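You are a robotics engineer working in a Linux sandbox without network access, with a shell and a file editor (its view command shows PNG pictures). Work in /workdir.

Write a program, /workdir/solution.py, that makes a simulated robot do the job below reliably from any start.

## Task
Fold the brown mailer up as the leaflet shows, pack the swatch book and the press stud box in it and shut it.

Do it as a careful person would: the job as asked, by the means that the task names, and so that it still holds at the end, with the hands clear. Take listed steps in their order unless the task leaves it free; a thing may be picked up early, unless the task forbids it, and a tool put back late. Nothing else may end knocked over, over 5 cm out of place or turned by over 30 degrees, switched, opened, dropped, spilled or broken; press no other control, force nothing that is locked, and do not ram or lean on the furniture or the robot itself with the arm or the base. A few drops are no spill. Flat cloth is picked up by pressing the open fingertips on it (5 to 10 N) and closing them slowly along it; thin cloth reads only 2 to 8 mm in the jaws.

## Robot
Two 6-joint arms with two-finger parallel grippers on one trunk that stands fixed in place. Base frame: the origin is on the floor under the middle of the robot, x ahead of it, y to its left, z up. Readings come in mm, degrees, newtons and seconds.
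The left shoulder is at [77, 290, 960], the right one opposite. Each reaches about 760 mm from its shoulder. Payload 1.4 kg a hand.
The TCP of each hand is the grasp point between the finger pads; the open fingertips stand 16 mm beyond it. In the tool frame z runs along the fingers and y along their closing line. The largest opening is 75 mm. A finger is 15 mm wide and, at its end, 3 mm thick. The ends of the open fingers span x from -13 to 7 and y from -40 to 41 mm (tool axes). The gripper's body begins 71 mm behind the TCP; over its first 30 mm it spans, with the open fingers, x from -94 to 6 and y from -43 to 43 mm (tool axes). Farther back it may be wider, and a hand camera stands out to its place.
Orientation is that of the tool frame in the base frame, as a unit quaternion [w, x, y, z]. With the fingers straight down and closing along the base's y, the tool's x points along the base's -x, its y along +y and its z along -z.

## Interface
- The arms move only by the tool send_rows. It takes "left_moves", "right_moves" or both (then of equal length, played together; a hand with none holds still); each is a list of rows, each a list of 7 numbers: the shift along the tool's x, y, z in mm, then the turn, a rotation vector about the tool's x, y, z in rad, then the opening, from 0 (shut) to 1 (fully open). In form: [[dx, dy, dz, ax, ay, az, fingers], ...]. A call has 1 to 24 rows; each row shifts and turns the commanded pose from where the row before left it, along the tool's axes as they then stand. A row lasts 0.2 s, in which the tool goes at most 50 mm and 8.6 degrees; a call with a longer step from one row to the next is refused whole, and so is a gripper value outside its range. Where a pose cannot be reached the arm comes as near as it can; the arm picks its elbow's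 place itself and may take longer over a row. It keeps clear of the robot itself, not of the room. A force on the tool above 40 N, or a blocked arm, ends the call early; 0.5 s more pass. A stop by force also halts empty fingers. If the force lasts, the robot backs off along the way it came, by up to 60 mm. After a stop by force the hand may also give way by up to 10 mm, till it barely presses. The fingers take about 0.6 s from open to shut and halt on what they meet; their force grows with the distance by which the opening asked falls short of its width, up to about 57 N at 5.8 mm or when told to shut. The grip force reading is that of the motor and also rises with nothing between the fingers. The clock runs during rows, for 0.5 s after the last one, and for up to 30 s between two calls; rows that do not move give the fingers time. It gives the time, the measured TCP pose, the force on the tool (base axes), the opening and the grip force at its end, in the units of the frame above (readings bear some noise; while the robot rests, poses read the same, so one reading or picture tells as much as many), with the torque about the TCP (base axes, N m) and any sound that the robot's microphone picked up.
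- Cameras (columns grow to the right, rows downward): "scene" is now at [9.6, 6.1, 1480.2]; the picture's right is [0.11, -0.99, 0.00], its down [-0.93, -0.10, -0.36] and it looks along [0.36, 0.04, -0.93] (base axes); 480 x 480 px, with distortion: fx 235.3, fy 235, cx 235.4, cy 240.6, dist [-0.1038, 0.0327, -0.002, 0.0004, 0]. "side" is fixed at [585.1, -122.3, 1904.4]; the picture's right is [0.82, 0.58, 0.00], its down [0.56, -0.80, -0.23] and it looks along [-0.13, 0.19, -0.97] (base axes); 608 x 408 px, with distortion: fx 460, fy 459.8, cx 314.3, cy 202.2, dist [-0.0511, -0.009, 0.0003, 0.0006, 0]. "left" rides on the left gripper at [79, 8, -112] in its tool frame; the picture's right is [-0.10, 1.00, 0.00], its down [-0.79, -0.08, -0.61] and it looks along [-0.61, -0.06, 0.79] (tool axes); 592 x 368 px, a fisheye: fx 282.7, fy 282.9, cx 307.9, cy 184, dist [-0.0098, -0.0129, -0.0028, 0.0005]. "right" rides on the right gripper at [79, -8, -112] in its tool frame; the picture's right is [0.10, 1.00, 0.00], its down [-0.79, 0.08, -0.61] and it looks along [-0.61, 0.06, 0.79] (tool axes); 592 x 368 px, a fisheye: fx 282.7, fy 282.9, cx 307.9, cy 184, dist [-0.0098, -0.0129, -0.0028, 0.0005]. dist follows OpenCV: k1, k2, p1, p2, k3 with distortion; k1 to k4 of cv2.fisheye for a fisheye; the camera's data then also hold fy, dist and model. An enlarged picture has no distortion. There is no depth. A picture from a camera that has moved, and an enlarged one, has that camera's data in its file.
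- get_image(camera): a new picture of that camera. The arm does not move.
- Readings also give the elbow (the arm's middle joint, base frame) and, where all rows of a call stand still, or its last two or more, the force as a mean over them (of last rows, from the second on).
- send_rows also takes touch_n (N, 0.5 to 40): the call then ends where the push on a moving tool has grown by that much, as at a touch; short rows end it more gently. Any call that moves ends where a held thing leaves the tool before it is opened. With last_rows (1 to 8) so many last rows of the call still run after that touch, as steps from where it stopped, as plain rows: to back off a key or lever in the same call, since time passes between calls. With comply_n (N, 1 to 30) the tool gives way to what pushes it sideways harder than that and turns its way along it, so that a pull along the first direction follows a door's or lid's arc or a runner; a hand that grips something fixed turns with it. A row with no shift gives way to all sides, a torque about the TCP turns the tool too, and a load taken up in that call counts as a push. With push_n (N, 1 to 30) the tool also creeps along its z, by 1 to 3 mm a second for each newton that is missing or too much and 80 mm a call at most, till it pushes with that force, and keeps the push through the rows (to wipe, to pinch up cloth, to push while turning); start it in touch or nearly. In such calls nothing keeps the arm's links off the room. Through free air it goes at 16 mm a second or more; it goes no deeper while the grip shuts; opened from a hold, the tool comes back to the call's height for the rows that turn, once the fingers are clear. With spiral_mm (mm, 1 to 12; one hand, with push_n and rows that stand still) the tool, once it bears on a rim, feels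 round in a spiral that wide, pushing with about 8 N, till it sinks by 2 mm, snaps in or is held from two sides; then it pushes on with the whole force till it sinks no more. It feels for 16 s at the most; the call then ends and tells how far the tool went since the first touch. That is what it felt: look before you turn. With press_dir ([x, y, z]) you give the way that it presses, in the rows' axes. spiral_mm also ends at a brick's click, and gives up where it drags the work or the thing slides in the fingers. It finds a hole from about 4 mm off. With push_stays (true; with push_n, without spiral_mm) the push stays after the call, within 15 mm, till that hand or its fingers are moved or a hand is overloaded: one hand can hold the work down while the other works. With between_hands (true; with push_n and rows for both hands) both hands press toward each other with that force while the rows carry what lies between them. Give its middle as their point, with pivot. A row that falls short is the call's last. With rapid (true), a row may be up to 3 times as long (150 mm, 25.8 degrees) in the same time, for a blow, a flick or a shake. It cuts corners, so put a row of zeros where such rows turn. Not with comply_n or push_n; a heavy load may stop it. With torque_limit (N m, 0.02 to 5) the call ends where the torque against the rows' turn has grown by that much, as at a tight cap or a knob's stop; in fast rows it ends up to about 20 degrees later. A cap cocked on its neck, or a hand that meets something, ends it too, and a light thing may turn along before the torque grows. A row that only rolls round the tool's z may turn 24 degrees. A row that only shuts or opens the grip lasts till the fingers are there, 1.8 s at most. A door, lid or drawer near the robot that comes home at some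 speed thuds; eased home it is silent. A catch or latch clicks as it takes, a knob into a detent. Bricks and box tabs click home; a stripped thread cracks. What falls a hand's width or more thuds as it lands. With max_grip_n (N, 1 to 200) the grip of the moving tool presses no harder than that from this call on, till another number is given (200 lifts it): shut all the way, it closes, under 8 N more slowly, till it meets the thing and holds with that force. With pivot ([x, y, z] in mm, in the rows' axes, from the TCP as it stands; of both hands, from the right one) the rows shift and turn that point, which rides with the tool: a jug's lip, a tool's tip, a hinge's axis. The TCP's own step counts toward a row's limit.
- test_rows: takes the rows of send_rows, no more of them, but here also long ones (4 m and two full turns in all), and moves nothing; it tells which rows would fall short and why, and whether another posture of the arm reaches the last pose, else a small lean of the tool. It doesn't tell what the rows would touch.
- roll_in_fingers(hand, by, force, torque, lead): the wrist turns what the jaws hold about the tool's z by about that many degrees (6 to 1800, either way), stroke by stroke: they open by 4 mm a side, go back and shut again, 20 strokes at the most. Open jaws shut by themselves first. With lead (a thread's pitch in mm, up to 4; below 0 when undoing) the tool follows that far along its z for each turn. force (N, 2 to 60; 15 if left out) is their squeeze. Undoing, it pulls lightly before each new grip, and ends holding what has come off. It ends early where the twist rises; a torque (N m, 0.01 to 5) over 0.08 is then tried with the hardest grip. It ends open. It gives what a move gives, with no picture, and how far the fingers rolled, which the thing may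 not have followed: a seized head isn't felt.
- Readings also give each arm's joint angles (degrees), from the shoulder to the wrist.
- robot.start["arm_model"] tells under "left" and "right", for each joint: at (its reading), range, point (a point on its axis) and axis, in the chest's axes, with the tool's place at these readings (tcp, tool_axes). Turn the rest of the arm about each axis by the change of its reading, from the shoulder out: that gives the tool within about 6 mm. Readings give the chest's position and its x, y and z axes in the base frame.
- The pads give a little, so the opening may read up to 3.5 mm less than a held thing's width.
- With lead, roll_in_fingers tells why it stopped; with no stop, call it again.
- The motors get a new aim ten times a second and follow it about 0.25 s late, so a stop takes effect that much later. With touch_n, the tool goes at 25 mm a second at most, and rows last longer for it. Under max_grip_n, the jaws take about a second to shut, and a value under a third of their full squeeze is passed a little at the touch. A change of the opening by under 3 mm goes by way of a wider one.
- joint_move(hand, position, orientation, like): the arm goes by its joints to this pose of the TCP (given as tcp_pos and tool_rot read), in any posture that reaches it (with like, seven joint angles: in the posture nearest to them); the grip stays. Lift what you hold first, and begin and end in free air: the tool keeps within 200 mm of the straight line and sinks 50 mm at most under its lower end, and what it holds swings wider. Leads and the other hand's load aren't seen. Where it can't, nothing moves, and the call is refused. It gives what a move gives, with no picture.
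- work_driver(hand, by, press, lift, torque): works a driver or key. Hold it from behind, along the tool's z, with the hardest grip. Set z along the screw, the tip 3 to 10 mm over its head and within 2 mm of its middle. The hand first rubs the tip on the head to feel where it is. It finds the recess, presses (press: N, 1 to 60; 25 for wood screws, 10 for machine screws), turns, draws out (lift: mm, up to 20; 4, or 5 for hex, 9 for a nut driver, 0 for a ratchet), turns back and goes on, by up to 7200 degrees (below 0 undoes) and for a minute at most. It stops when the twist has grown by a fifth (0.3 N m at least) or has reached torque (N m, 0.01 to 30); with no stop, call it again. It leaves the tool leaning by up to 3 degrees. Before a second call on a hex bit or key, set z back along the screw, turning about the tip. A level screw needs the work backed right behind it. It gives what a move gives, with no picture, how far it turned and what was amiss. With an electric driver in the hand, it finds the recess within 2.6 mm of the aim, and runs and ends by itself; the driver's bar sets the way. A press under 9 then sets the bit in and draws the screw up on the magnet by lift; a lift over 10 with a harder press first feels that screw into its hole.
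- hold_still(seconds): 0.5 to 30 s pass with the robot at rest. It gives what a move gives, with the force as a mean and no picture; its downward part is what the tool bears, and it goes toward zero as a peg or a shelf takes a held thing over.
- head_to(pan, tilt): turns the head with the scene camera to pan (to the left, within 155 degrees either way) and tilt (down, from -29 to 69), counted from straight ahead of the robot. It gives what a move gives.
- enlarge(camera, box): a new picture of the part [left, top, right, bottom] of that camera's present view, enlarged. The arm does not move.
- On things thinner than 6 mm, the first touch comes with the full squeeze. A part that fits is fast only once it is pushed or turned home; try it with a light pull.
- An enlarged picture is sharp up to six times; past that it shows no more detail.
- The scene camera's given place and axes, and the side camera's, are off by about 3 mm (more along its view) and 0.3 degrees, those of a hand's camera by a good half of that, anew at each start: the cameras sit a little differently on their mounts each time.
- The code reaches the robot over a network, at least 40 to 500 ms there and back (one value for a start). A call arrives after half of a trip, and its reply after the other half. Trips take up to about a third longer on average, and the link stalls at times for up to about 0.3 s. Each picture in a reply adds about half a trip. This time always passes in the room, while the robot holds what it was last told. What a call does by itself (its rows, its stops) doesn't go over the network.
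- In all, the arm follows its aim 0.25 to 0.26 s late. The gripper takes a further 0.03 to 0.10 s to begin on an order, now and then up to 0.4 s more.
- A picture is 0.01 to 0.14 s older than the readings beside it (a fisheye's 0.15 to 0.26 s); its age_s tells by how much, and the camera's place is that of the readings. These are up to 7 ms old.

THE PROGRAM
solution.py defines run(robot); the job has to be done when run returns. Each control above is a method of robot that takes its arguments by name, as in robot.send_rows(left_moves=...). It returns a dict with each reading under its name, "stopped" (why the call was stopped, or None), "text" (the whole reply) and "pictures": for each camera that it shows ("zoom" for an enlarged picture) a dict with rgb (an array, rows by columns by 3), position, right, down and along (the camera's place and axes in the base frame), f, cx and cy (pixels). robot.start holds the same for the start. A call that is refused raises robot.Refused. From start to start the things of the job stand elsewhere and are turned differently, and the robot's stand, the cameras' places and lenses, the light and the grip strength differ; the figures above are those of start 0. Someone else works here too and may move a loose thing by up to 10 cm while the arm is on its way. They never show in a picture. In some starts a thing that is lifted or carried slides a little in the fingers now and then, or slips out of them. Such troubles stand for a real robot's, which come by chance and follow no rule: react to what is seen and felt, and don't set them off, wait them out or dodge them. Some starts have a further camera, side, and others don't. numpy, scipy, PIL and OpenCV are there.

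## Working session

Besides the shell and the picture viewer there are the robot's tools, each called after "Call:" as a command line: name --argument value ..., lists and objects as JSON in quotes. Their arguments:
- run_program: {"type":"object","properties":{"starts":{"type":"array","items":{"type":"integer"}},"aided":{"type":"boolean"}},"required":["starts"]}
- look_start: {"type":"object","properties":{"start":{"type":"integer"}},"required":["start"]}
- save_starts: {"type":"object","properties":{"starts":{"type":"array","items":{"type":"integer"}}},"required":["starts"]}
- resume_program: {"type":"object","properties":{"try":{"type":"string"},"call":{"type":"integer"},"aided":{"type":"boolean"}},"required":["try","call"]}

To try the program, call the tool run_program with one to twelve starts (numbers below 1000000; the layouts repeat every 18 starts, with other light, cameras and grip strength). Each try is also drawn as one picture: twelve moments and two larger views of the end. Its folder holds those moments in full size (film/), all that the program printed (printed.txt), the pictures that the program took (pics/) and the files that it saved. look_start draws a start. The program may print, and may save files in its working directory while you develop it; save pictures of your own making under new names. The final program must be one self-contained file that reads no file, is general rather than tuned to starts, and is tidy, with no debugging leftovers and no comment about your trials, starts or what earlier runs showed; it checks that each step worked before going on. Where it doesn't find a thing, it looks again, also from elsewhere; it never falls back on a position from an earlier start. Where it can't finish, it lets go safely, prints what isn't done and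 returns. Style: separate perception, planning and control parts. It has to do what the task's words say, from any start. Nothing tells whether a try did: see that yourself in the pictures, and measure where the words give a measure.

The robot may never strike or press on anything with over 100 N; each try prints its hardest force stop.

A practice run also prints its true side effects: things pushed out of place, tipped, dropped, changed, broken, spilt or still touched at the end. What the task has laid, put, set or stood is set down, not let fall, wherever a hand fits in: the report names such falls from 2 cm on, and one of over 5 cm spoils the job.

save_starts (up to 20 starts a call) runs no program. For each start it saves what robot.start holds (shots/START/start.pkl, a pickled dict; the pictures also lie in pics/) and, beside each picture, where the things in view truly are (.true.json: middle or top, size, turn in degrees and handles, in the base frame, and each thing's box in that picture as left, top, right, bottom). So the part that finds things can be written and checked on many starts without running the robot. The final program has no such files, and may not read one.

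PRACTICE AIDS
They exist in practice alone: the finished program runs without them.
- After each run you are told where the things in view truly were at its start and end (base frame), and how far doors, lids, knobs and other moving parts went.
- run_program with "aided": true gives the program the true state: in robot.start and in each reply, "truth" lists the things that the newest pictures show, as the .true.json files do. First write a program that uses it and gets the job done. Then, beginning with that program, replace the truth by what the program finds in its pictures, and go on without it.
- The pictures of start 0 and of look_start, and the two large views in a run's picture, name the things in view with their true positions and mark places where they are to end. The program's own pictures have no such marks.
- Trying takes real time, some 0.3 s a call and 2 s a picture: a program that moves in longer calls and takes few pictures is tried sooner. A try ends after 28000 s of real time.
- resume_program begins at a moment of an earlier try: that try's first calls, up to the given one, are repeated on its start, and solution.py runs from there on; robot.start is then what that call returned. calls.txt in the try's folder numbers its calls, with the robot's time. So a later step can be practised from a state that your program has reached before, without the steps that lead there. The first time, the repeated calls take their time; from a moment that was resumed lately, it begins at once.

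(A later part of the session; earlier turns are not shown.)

View /workdir/pics/m.png

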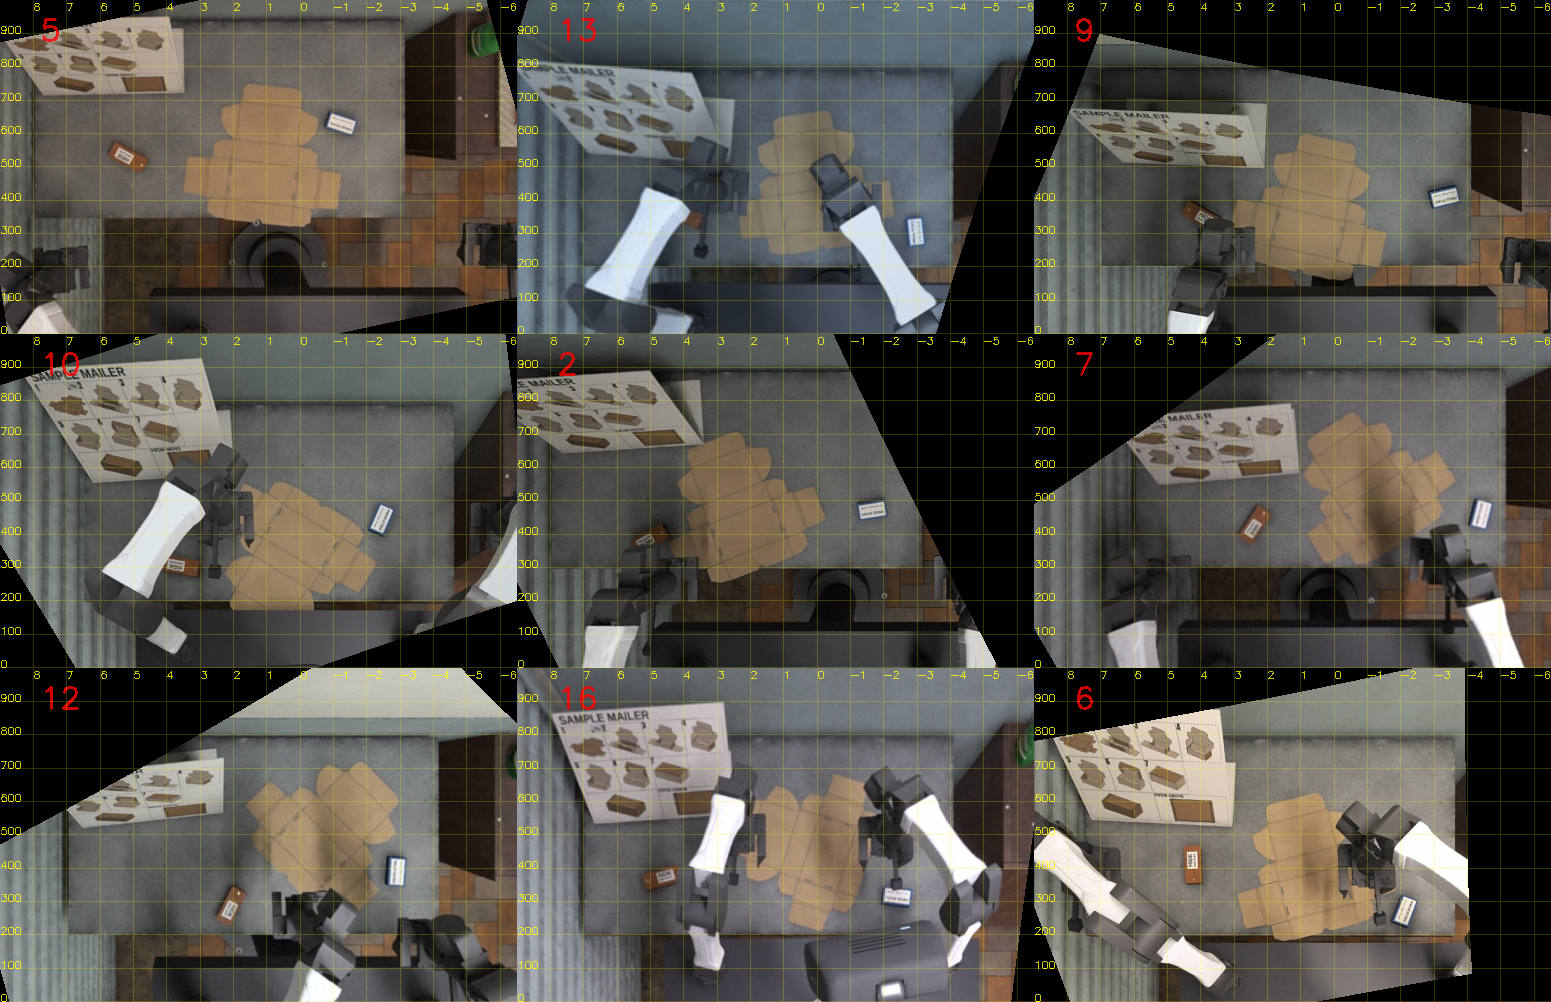

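```bash
cd /workdir && ls -la . src tools exp
```

```text
.:
total 84
drwxr-xr-x  9 agent agent  4096 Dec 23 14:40 .
drwxr-xr-x 22 root  root   4096 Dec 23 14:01 ..
drwxr-xr-x  2 agent agent  4096 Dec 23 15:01 exp
drwxr-xr-x  2 agent agent  4096 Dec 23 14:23 pics
drwxr-xr-x 12 agent agent  4096 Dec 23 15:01 runs
drwxr-xr-x 20 agent agent  4096 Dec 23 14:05 shots
-rw-r--r--  1 agent agent 43452 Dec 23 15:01 solution.py
drwxr-xr-x  2 agent agent  4096 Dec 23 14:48 src
drwxr-xr-x  3 agent agent  4096 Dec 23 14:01 start0
drwxr-xr-x  2 agent agent  4096 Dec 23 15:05 tools

exp:
total 24
drwxr-xr-x 2 agent agent 4096 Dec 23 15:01 .
drwxr-xr-x 9 agent agent 4096 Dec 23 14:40 ..
-rw-r--r-- 1 agent agent 1064 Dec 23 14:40 e1.py
-rw-r--r-- 1 agent agent 1226 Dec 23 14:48 e2.py
-rw-r--r-- 1 agent agent 1717 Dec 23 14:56 e3.py
-rw-r--r-- 1 agent agent 1372 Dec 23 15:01 e4.py

src:
total 64
drwxr-xr-x 2 agent agent 4096 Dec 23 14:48 .
drwxr-xr-x 9 agent agent 4096 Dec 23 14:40 ..
-rw-r--r-- 1 agent agent 9348 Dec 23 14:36 a_model.py
-rw-r--r-- 1 agent agent 9868 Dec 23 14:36 b_see.py
-rw-r--r-- 1 agent agent 9596 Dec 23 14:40 d_ctl.py
-rw-r--r-- 1 agent agent 1458 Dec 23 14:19 dev.py
-rw-r--r-- 1 agent agent 3456 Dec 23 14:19 kin.py
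-rw-r--r-- 1 agent agent 2348 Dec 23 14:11 lib0.py
-rw-r--r-- 1 agent agent 2817 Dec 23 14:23 vis0.py
-rw-r--r-- 1 agent agent 3830 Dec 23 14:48 z_dev.py

tools:
total 48
drwxr-xr-x 2 agent agent 4096 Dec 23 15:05 .
drwxr-xr-x 9 agent agent 4096 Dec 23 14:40 ..
-rwxr-xr-x 1 agent agent  577 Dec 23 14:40 build.py
-rw-r--r-- 1 agent agent 1275 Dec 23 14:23 cal1.py
-rw-r--r-- 1 agent agent 2286 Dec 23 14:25 cal2.py
-rw-r--r-- 1 agent agent 2376 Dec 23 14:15 fitfk.py
-rw-r--r-- 1 agent agent 2022 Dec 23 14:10 geo1.py
-rwxr-xr-x 1 agent agent  299 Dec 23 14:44 last.sh
-rwxr-xr-x 1 agent agent  580 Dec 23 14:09 mont.py
-rw-r--r-- 1 agent agent 1287 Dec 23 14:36 t1.py
-rw-r--r-- 1 agent agent 1239 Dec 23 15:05 t2.py
-rw-r--r-- 1 agent agent 1661 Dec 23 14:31 tip1.py
```

```bash
cd /workdir && cat src/a_model.py src/d_ctl.py
```

```text
"""Folds a roll-end mailer with two arms, packs two things in it and shuts it.

Units are mm, degrees and newtons.  The mailer's own frame has its origin on
the table under the middle of the floor panel, X toward the lid, Y to the left
and Z up.
"""
import cv2
import numpy as np
from scipy.optimize import least_squares, minimize
from scipy.spatial.transform import Rotation


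class Failure(Exception):
    """A step of the job could not be done."""


# =============================================================================
# Models: geometry, the arms and the mailer
# =============================================================================

EX, EY, EZ = np.eye(3)
SIDE = {"left": 1, "right": -1}
TABLE_Z = 740.0


def vec(*values):
    return np.array(values, float)


def unit(v):
    return v / (np.linalg.norm(v, axis=-1, keepdims=True) + 1e-12)


def cos(angle):
    return np.cos(np.radians(angle))


def sin(angle):
    return np.sin(np.radians(angle))


def atan2(y, x):
    return np.degrees(np.arctan2(y, x))


def wrap(angle, period=360.0):
    return (angle + period / 2) % period - period / 2


def rx(angle):
    c, s = cos(angle), sin(angle)
    return np.array([[1, 0, 0], [0, c, -s], [0, s, c]])


def ry(angle):
    c, s = cos(angle), sin(angle)
    return np.array([[c, 0, s], [0, 1, 0], [-s, 0, c]])


def rz(angle):
    c, s = cos(angle), sin(angle)
    return np.array([[c, -s, 0], [s, c, 0], [0, 0, 1]])


def from_rotvec(v):
    return cv2.Rodrigues(np.radians(np.asarray(v, float)))[0]


def to_rotvec(R):
    return np.degrees(Rotation.from_matrix(R).as_rotvec())


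class Pose:
    """A rigid placement: `a @ b` chains two, `a(points)` maps points."""

    def __init__(self, p=(0, 0, 0), R=None):
        self.p = np.asarray(p, float)
        self.R = np.eye(3) if R is None else R

    def __matmul__(self, other):
        return Pose(self(other.p), self.R @ other.R)

    def __call__(self, points):
        return np.asarray(points, float) @ self.R.T + self.p

    def inv(self):
        return Pose(-self.R.T @ self.p, self.R.T)

    def nudged(self, x):
        """Shifted by x[:3] and turned on the spot by x[3:], in outer axes."""
        return Pose(self.p + x[:3], from_rotvec(x[3:6]) @ self.R)

    def minus(self, other):
        return np.r_[self.p - other.p, to_rotvec(self.R @ other.R.T)]

    def shifted(self, by):
        return Pose(self.p + by, self.R)

    @property
    def heading(self):
        return atan2(self.R[1, 0], self.R[0, 0])


def on_table(x, y, heading):
    return Pose((x, y, TABLE_Z), rz(heading))


def turn_about(point, R):
    point = np.asarray(point, float)
    return Pose(point - R @ point, R)


# ---- arms -------------------------------------------------------------------

JOINT_LOW = vec(-148, -88, 2, -88, 2, -118)
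JOINT_HIGH = vec(173, 118, 175, 88, 178, 118)
UPPER_ARM, FOREARM, WRIST = 264.0, vec(-60, 0, 245), 74.0
WRIST_TO_TCP = vec(44, 0, 166.3)
TIP = vec(0, 0, 16)
FULL_OPENING = 75.0
SERVO_GIVE = np.degrees(1 / vec(80, 80, 80, 10, 10, 10))   # degrees per N m, seen in the readings
LINK_GIVE = vec(0.05, 0.05, 0.07, 0.65, 0.6, 0.5)          # degrees per N m, not seen in them


def arm_base(hand):
    return vec(60, 300 * SIDE[hand], 960)


def arm_chain(hand, q):
    """Points on the six joint axes, the axes, and the tool's pose."""
    s = SIDE[hand]
    R1 = rz(-s * q[0])
    R2 = R1 @ ry(q[1])
    R3 = R2 @ ry(q[2])
    R4 = R3 @ ry(q[3])
    R6 = R4 @ rx(-s * (q[4] - 90)) @ rz(-s * q[5])
    points = np.cumsum([arm_base(hand), 20 * R1[:, 0], UPPER_ARM * R2[:, 2], R3 @ FOREARM,
                        WRIST * R4[:, 2], np.zeros(3)], axis=0)
    axes = np.array([-s * EZ, R1[:, 1], R1[:, 1], R1[:, 1], -s * R4[:, 0], -s * R6[:, 2]])
    return points, axes, Pose(points[5] + R6 @ WRIST_TO_TCP, R6)


def forward(hand, q):
    return arm_chain(hand, q)[2]


def inverse(hand, pose):
    """Joint angles for a tool pose, and how far inside the arm's limits it lies."""
    s = SIDE[hand]
    w = pose.p - pose.R @ WRIST_TO_TCP - arm_base(hand)
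    azimuth = atan2(w[1], w[0])
    M = rz(-azimuth) @ pose.R
    swing = np.degrees(np.arcsin(np.clip(-M[1, 2], -1, 1)))
    pitch = atan2(M[0, 2], M[2, 2]) % 360
    roll = atan2(M[1, 0], M[1, 1])
    r = np.hypot(w[0], w[1]) - 20 - WRIST * sin(pitch)
    z = w[2] - WRIST * cos(pitch)
    fore = np.linalg.norm(FOREARM)
    bend = np.degrees(np.arccos(np.clip((r * r + z * z - UPPER_ARM ** 2 - fore ** 2) / (2 * UPPER_ARM * fore), -1, 1)))
    shoulder = atan2(r, z) - atan2(fore * sin(bend), UPPER_ARM + fore * cos(bend))
    elbow = bend + atan2(-FOREARM[0], FOREARM[2])
    q = vec(-s * azimuth, shoulder, elbow, pitch - shoulder - elbow, 90 - s * swing, -s * roll)
    return q, min((q - JOINT_LOW).min(), (JOINT_HIGH - q).min(), (UPPER_ARM + fore - np.hypot(r, z)) / 2)


def weight_torques(hand, q):
    points, axes, tool = arm_chain(hand, q)
    centres = np.array([(points[1] + points[2]) / 2, (points[2] + points[3]) / 2, points[4], points[5],
                        tool((-40, 0, -90))])
    weights = -9.81 * vec(1.47, 0.98, 0.47, 0.4, 0.6)
    levers = np.array([(weights[max(j - 1, 0):, None] * (centres[max(j - 1, 0):] - points[j])).sum(0)
                       for j in range(6)])
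    return (axes[:, 0] * levers[:, 1] - axes[:, 1] * levers[:, 0]) / 1000


def push_torques(hand, q, force, at=TIP):
    points, axes, tool = arm_chain(hand, q)
    return np.cross(axes, tool(at) - points) @ force / 1000


class ArmErrors:
    """Maps joint readings to the true poses of the tool and of its camera.

    The parameters are the joints' zero offsets, the error of the arm's
    mounting and the error of the camera's mounting.
    """

    EXPECTED = np.r_[np.zeros(6), 0, 0, 5, 0, -0.9, 0, np.zeros(6)]
    SPREAD = np.r_[1, 1, 1, 3, 3, 3, 8, 8, 8, 0.4, 0.4, 1, 1.8, 1.8, 1.8, 0.2, 0.2, 0.2]
    WORK_CENTRE = vec(400, 0, 800)

    def __init__(self, hand, params=None):
        self.hand = hand
        self.params = self.EXPECTED if params is None else params
        self.stand = turn_about(self.WORK_CENTRE, from_rotvec(self.params[9:12])).shifted(self.params[6:9])
        s = SIDE[hand]
        self.camera = Pose((79, 7.8 * s, -112.2), rz(5.6 * s) @ ry(-37.7) @ rz(90)).nudged(self.params[12:])

    def tool(self, q, slack=0.0, force=None):
        """`slack` is the way the first joint last turned; `force` is what the tool exerts."""
        torque = weight_torques(self.hand, q)
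        if force is not None:
            torque = torque - push_torques(self.hand, q, force)
        play = vec(0, 0.02, 0.02, 0.08, 0.08, 0) * np.tanh(torque / 0.05)
        play[0] = -0.14 * slack
        return self.stand @ forward(self.hand, q + self.params[:6] + LINK_GIVE * torque + play)

    def joints(self, pose, force=None):
        """Joint readings that put the tool at a true pose, and their margin to the limits."""
        q, margin = inverse(self.hand, self.stand.inv() @ pose)
        torque = weight_torques(self.hand, q)
        if force is not None:
            torque = torque - push_torques(self.hand, q, force)
        play = vec(0, 0.02, 0.02, 0.08, 0.08, 0) * np.tanh(torque / 0.05)
        q = q - self.params[:6] - LINK_GIVE * torque - play
        return q, min(margin + 2, (q - JOINT_LOW).min(), (JOINT_HIGH - q).min())


def tool_axes(yaw, lean=0.0, toward=0.0):
    """Fingers down with their sloping edge facing `yaw`, then pointed `lean` degrees toward `toward`."""
    return rz(toward) @ ry(-lean) @ rz(yaw - toward) @ np.diag([-1.0, 1.0, -1.0])


def tool_at(point, R, at=TIP):
    """The tool pose that has its own point `at` on `point`."""
    return Pose(np.asarray(point, float) - R @ at, R)


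# ---- mailer -----------------------------------------------------------------

CARD = 2.9
HALF_OUTLINE = [
    (-120.3, 0), (-120.3, 11.5), (-120.3, 100.3), (-118.3, 100.5), (-116.5, 129), (-102, 155.2), (-66, 155.2),
    (-62, 151.5), (-60.5, 152), (-60.5, 164.5), (-56.7, 165), (-53.5, 230.7), (-44, 230.7), (-41, 233.4),
    (-22, 233.4), (-19, 230.7), (19, 230.7), (22, 233.4), (41, 233.4), (44, 230.7), (53.5, 230.7), (56.7, 165),
    (60.5, 164.5), (60.5, 152), (62, 151.5), (66, 155.2), (102, 155.2), (116.5, 129), (118.3, 100.5), (121.5, 95),
    (124.5, 103), (130, 113), (142, 125.5), (154, 134.5), (171, 144.7), (209.5, 144.7), (228.5, 93), (234.5, 92.5),
    (235.5, 88), (268, 88), (276.5, 86.3), (283.5, 81.5), (288.3, 74.5), (290, 66), (290, 0)]
OUTLINE = np.array(HALF_OUTLINE + [(x, -y) for x, y in HALF_OUTLINE[-2:0:-1]], float)


def edge_samples(polygon, step=6.0):
    """Points along a flat polygon's longer edges, and the outward normals there."""
    polygon = np.asarray(polygon, float)
    following = np.roll(polygon, -1, axis=0)
    winding = np.sign((polygon[:, 0] * following[:, 1] - polygon[:, 1] * following[:, 0]).sum())
    points, normals = [], []
    for a, b in zip(polygon, following):
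        length = np.linalg.norm(b - a)
        if length < 8:
            continue
        along = (b - a) / length
        count = max(1, int((length - 4) / step))
        for distance in 2 + (np.arange(count) + 0.5) * (length - 4) / count:
            points.append([*(a + along * distance), 0])
            normals.append([winding * along[1], -winding * along[0], 0])
    return np.array(points), np.array(normals)


# =============================================================================
# Control
# =============================================================================

JOINT_LAG = vec(0.2, 0.75, 0.35, 0.35, 0.35, 0.35)    # degrees by which friction holds a joint back
JOINT_SAG = vec(0, 0.2, 0, 0.1, 0, 0)
NO_FORCE = np.zeros(3)


class Aim:
    """What a hand is to do at one moment: its true pose, the force it exerts, its opening in mm."""

    def __init__(self, pose, force=NO_FORCE, opening=None):
        self.pose, self.force, self.opening = pose, np.asarray(force, float), opening

    def toward(self, other, share):
        turn = from_rotvec(to_rotvec(other.pose.R @ self.pose.R.T) * share)
        tip = self.pose(TIP) + (other.pose(TIP) - self.pose(TIP)) * share
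        return Aim(tool_at(tip, turn @ self.pose.R), self.force + (other.force - self.force) * share, other.opening)


class Arm:
    """Turns aims into rows, making up for the arm's errors, softness and friction."""

    def __init__(self, hand, rig):
        self.hand, self.side, self.rig = hand, SIDE[hand], rig
        self.errors = ArmErrors(hand)
        self.way = np.zeros(6)
        self.command = self.read_pose()
        self.goal_joints = self.read_joints()
        self.aim = Aim(self.errors.tool(self.goal_joints), opening=self.width)

    def reading(self, name):
        return self.rig.readings[f"{self.hand}_{name}"]

    def read_pose(self):
        return Pose(self.reading("tcp_pos"), Rotation.from_quat(np.roll(self.reading("tool_rot"), -1)).as_matrix())

    def read_joints(self):
        """Joint angles that agree with the TCP reading, which is the finer of the two."""
        by_joints = forward(self.hand, np.delete(self.reading("joint angles"), 2))
        pose = self.read_pose()
        return inverse(self.hand, pose.nudged(by_joints.minus(pose) * (0, 0, 0, 0.5, 0.5, 0.5)))[0]

    @property
    def width(self):
        return float(self.reading("width"))

    @property
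    def force(self):
        """What the tool exerts."""
        readings = self.rig.readings
        return -vec(*readings.get(f"{self.hand}_mean force", readings[f"{self.hand}_contact_force"]))

    @property
    def pose(self):
        force = self.force
        return self.errors.tool(self.read_joints(), self.way[0], force if np.linalg.norm(force) > 2.5 else None)

    @property
    def tip(self):
        return self.pose(TIP)

    def command_for(self, aim):
        q, margin = self.errors.joints(aim.pose, aim.force)
        if margin < -3:
            raise Failure(f"the {self.hand} arm does not reach {aim.pose.p.round()}")
        self.way = np.clip(self.way + (q - self.goal_joints) / 0.15, -1, 1)
        self.goal_joints = q
        self.aim = Aim(aim.pose, aim.force, self.aim.opening if aim.opening is None else aim.opening)
        q = q + JOINT_LAG * self.way - JOINT_SAG + SERVO_GIVE * push_torques(self.hand, q, aim.force)
        q = np.clip(q, JOINT_LOW + 1, JOINT_HIGH - 1)
        q[2] = max(q[2], 24.0)
        return forward(self.hand, q)

    def row_to(self, command):
        step = command.minus(self.command)
        row = [*(step[:3] @ self.command.R), *np.radians(step[3:] @ self.command.R), self.aim.opening / FULL_OPENING]
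        self.command = command
        return [float(value) for value in row[:6]] + [float(np.clip(row[6], 0, 1))]


class Rig:
    """The robot: its two arms, its cameras and its latest readings."""

    def __init__(self, robot):
        self.robot = robot
        self.readings = robot.start
        self.left, self.right = Arm("left", self), Arm("right", self)
        self.arms = (self.left, self.right)
        self.heard = ""

    def call(self, name, **arguments):
        reply = getattr(self.robot, name)(**arguments)
        if "left_tcp_pos" in reply:
            self.readings = reply
            self.heard += reply["text"]
        return reply

    def picture(self, camera):
        return self.call("get_image", camera=camera)["pictures"][camera]

    def play(self, paths, rest=0):
        """Plays one aim a row for each arm in `paths`, then `rest` still rows."""
        rows = {arm: [] for arm in paths}
        for i in range(max(map(len, paths.values())) + rest):
            ends = {arm: Aim(arm.command_for(path[min(i, len(path) - 1)])) for arm, path in paths.items()}
            steps = [ends[arm].pose.minus(arm.command) for arm in paths]
            parts = 1 + int(max(max(np.linalg.norm(s[:3]) / 46, np.linalg.norm(s[3:]) / 8.3) for s in steps))
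            for arm in paths:
                start = Aim(arm.command)
                rows[arm] += [arm.row_to(start.toward(ends[arm], (k + 1) / parts).pose) for k in range(parts)]
        count = len(next(iter(rows.values())))
        for part in np.array_split(np.arange(count), (count + 23) // 24):
            reply = self.call("send_rows", **{f"{arm.hand}_moves": [rows[arm][i] for i in part] for arm in rows})
            if reply["stopped"]:
                raise Failure(f"a move was stopped: {reply['stopped']}")

    def move(self, aims, speed=12.0, turn=5.0, rest=0):
        """Moves arms in step along straight lines through their lists of aims, at most `speed` mm a row."""
        paths = {arm: [] for arm in aims}
        last = {arm: arm.aim for arm in aims}
        for i in range(max(map(len, aims.values()))):
            ends = {arm: way[min(i, len(way) - 1)] for arm, way in aims.items()}
            count = 1 + int(max(max(np.linalg.norm(ends[arm].pose(TIP) - last[arm].pose(TIP)) / speed,
                                    np.linalg.norm(ends[arm].pose.minus(last[arm].pose)[3:]) / turn,
                                    np.linalg.norm(ends[arm].force - last[arm].force) / 2.5) for arm in aims))
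            for arm in aims:
                paths[arm] += [last[arm].toward(ends[arm], (k + 1) / count) for k in range(count)]
            last = ends
        self.play(paths, rest)

    def swing(self, aims, rest=0):
        """Moves arms through free air to their aims, evenly in their joints."""
        ends = {arm: arm.errors.joints(aim.pose)[0] for arm, aim in aims.items()}
        count = 2 + int(max(max(np.abs(ends[arm] - arm.goal_joints).max() / 7,
                                np.linalg.norm(aims[arm].pose.p - arm.aim.pose.p) / 35) for arm in aims))
        self.play({arm: [Aim(arm.errors.tool(q), opening=aim.opening)
                         for q in np.linspace(arm.goal_joints, ends[arm], count + 1)[1:-1]] + [aim]
                   for arm, aim in aims.items()}, rest)

    def rebase(self, arm):
        """Makes the robot's own commanded pose known again; the hand has to be in free air."""
        pose = arm.read_pose()
        self.call("joint_move", hand=arm.hand, position=pose.p.tolist(),
                  orientation=np.roll(Rotation.from_matrix(pose.R).as_quat(), 1).tolist(),
                  like=list(arm.reading("joint angles")))
        arm.command = pose
        arm.goal_joints = inverse(arm.hand, pose)[0]
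        arm.aim = Aim(arm.errors.tool(arm.goal_joints), opening=arm.aim.opening)


class Job:
    def __init__(self, robot):
        self.rig = Rig(robot)
        self.left, self.right = self.rig.arms
        self.scene = None
        self.box = None

    def park(self, *arms):
        self.rig.swing({arm: Aim(tool_at((270, 390 * arm.side, 940), tool_axes(0)), opening=0) for arm in arms})

    def close_up(self, points):
        """An enlarged scene picture that holds the given points."""
        pixels = self.scene.project(points)
        middle = (pixels.min(0) + pixels.max(0)) / 2
        half = max(np.ptp(pixels, axis=0).max() / 2, 38)
        box = np.clip(np.r_[middle - half, middle + half], 0, self.scene.rgb.shape[0] - 1)
        reply = self.rig.call("enlarge", camera="scene", box=[int(v) for v in box])
        return View(reply["pictures"]["zoom"], self.scene.pose)

    def survey(self):
        self.rig.call("head_to", pan=0, tilt=60)
        self.park(*self.rig.arms)
        for arm in self.rig.arms:
            self.rig.rebase(arm)
        self.scene = View(self.rig.picture("scene"))
        rough, score = search_blank(self.scene)
        view = self.close_up(rough(np.c_[OUTLINE, np.zeros(len(OUTLINE))]))
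        level = fit_blank(view, rough, (20, 20, 0.01, 0.001, 0.001, 5), (20, 10, 5, 3))[0]
        seen, _, agreeing = fit_blank(view, level, (5, 5, 5, 0.3, 0.3, 1), (3, 3))
        self.box = on_table(*seen.p[:2], seen.heading)
        self.scene.pose = self.box @ seen.inv() @ self.scene.pose

    def calibrate(self, arm):
        shots = []
        target = self.box((40, 20 * arm.side, 0))
        azimuth = atan2(*(target - arm_base(arm.hand))[1::-1])
        for roll, lean, toward, distance in ((-90, 25, 0, 290), (-55, 30, -90, 270), (-20, 0, 0, 250), (0, 30, 0, 330),
                                             (30, 30, 90, 280), (60, 15, 180, 250), (95, 25, 30, 300), (90, 15, -90, 240)):
            R = tool_axes(azimuth + roll * arm.side, lean, azimuth + toward * arm.side)
            pose = tool_at(target, R, arm.errors.camera((0, 0, distance)))
            pose = pose.shifted(EZ * max(0, TABLE_Z + 75 - pose.p[2]))
            if arm.errors.joints(pose)[1] > 4:
                self.rig.swing({arm: Aim(pose, opening=0)}, rest=2)
                shots.append((arm.read_joints(), arm.way[0], self.rig.picture(arm.hand)))
        arm.errors, agreeing = fit_arm_errors(arm.hand, shots, self.box)
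        arm.aim.pose = arm.errors.tool(arm.goal_joints)
        say('cal', len(shots), agreeing, arm.errors.params)
        self.park(arm)
```

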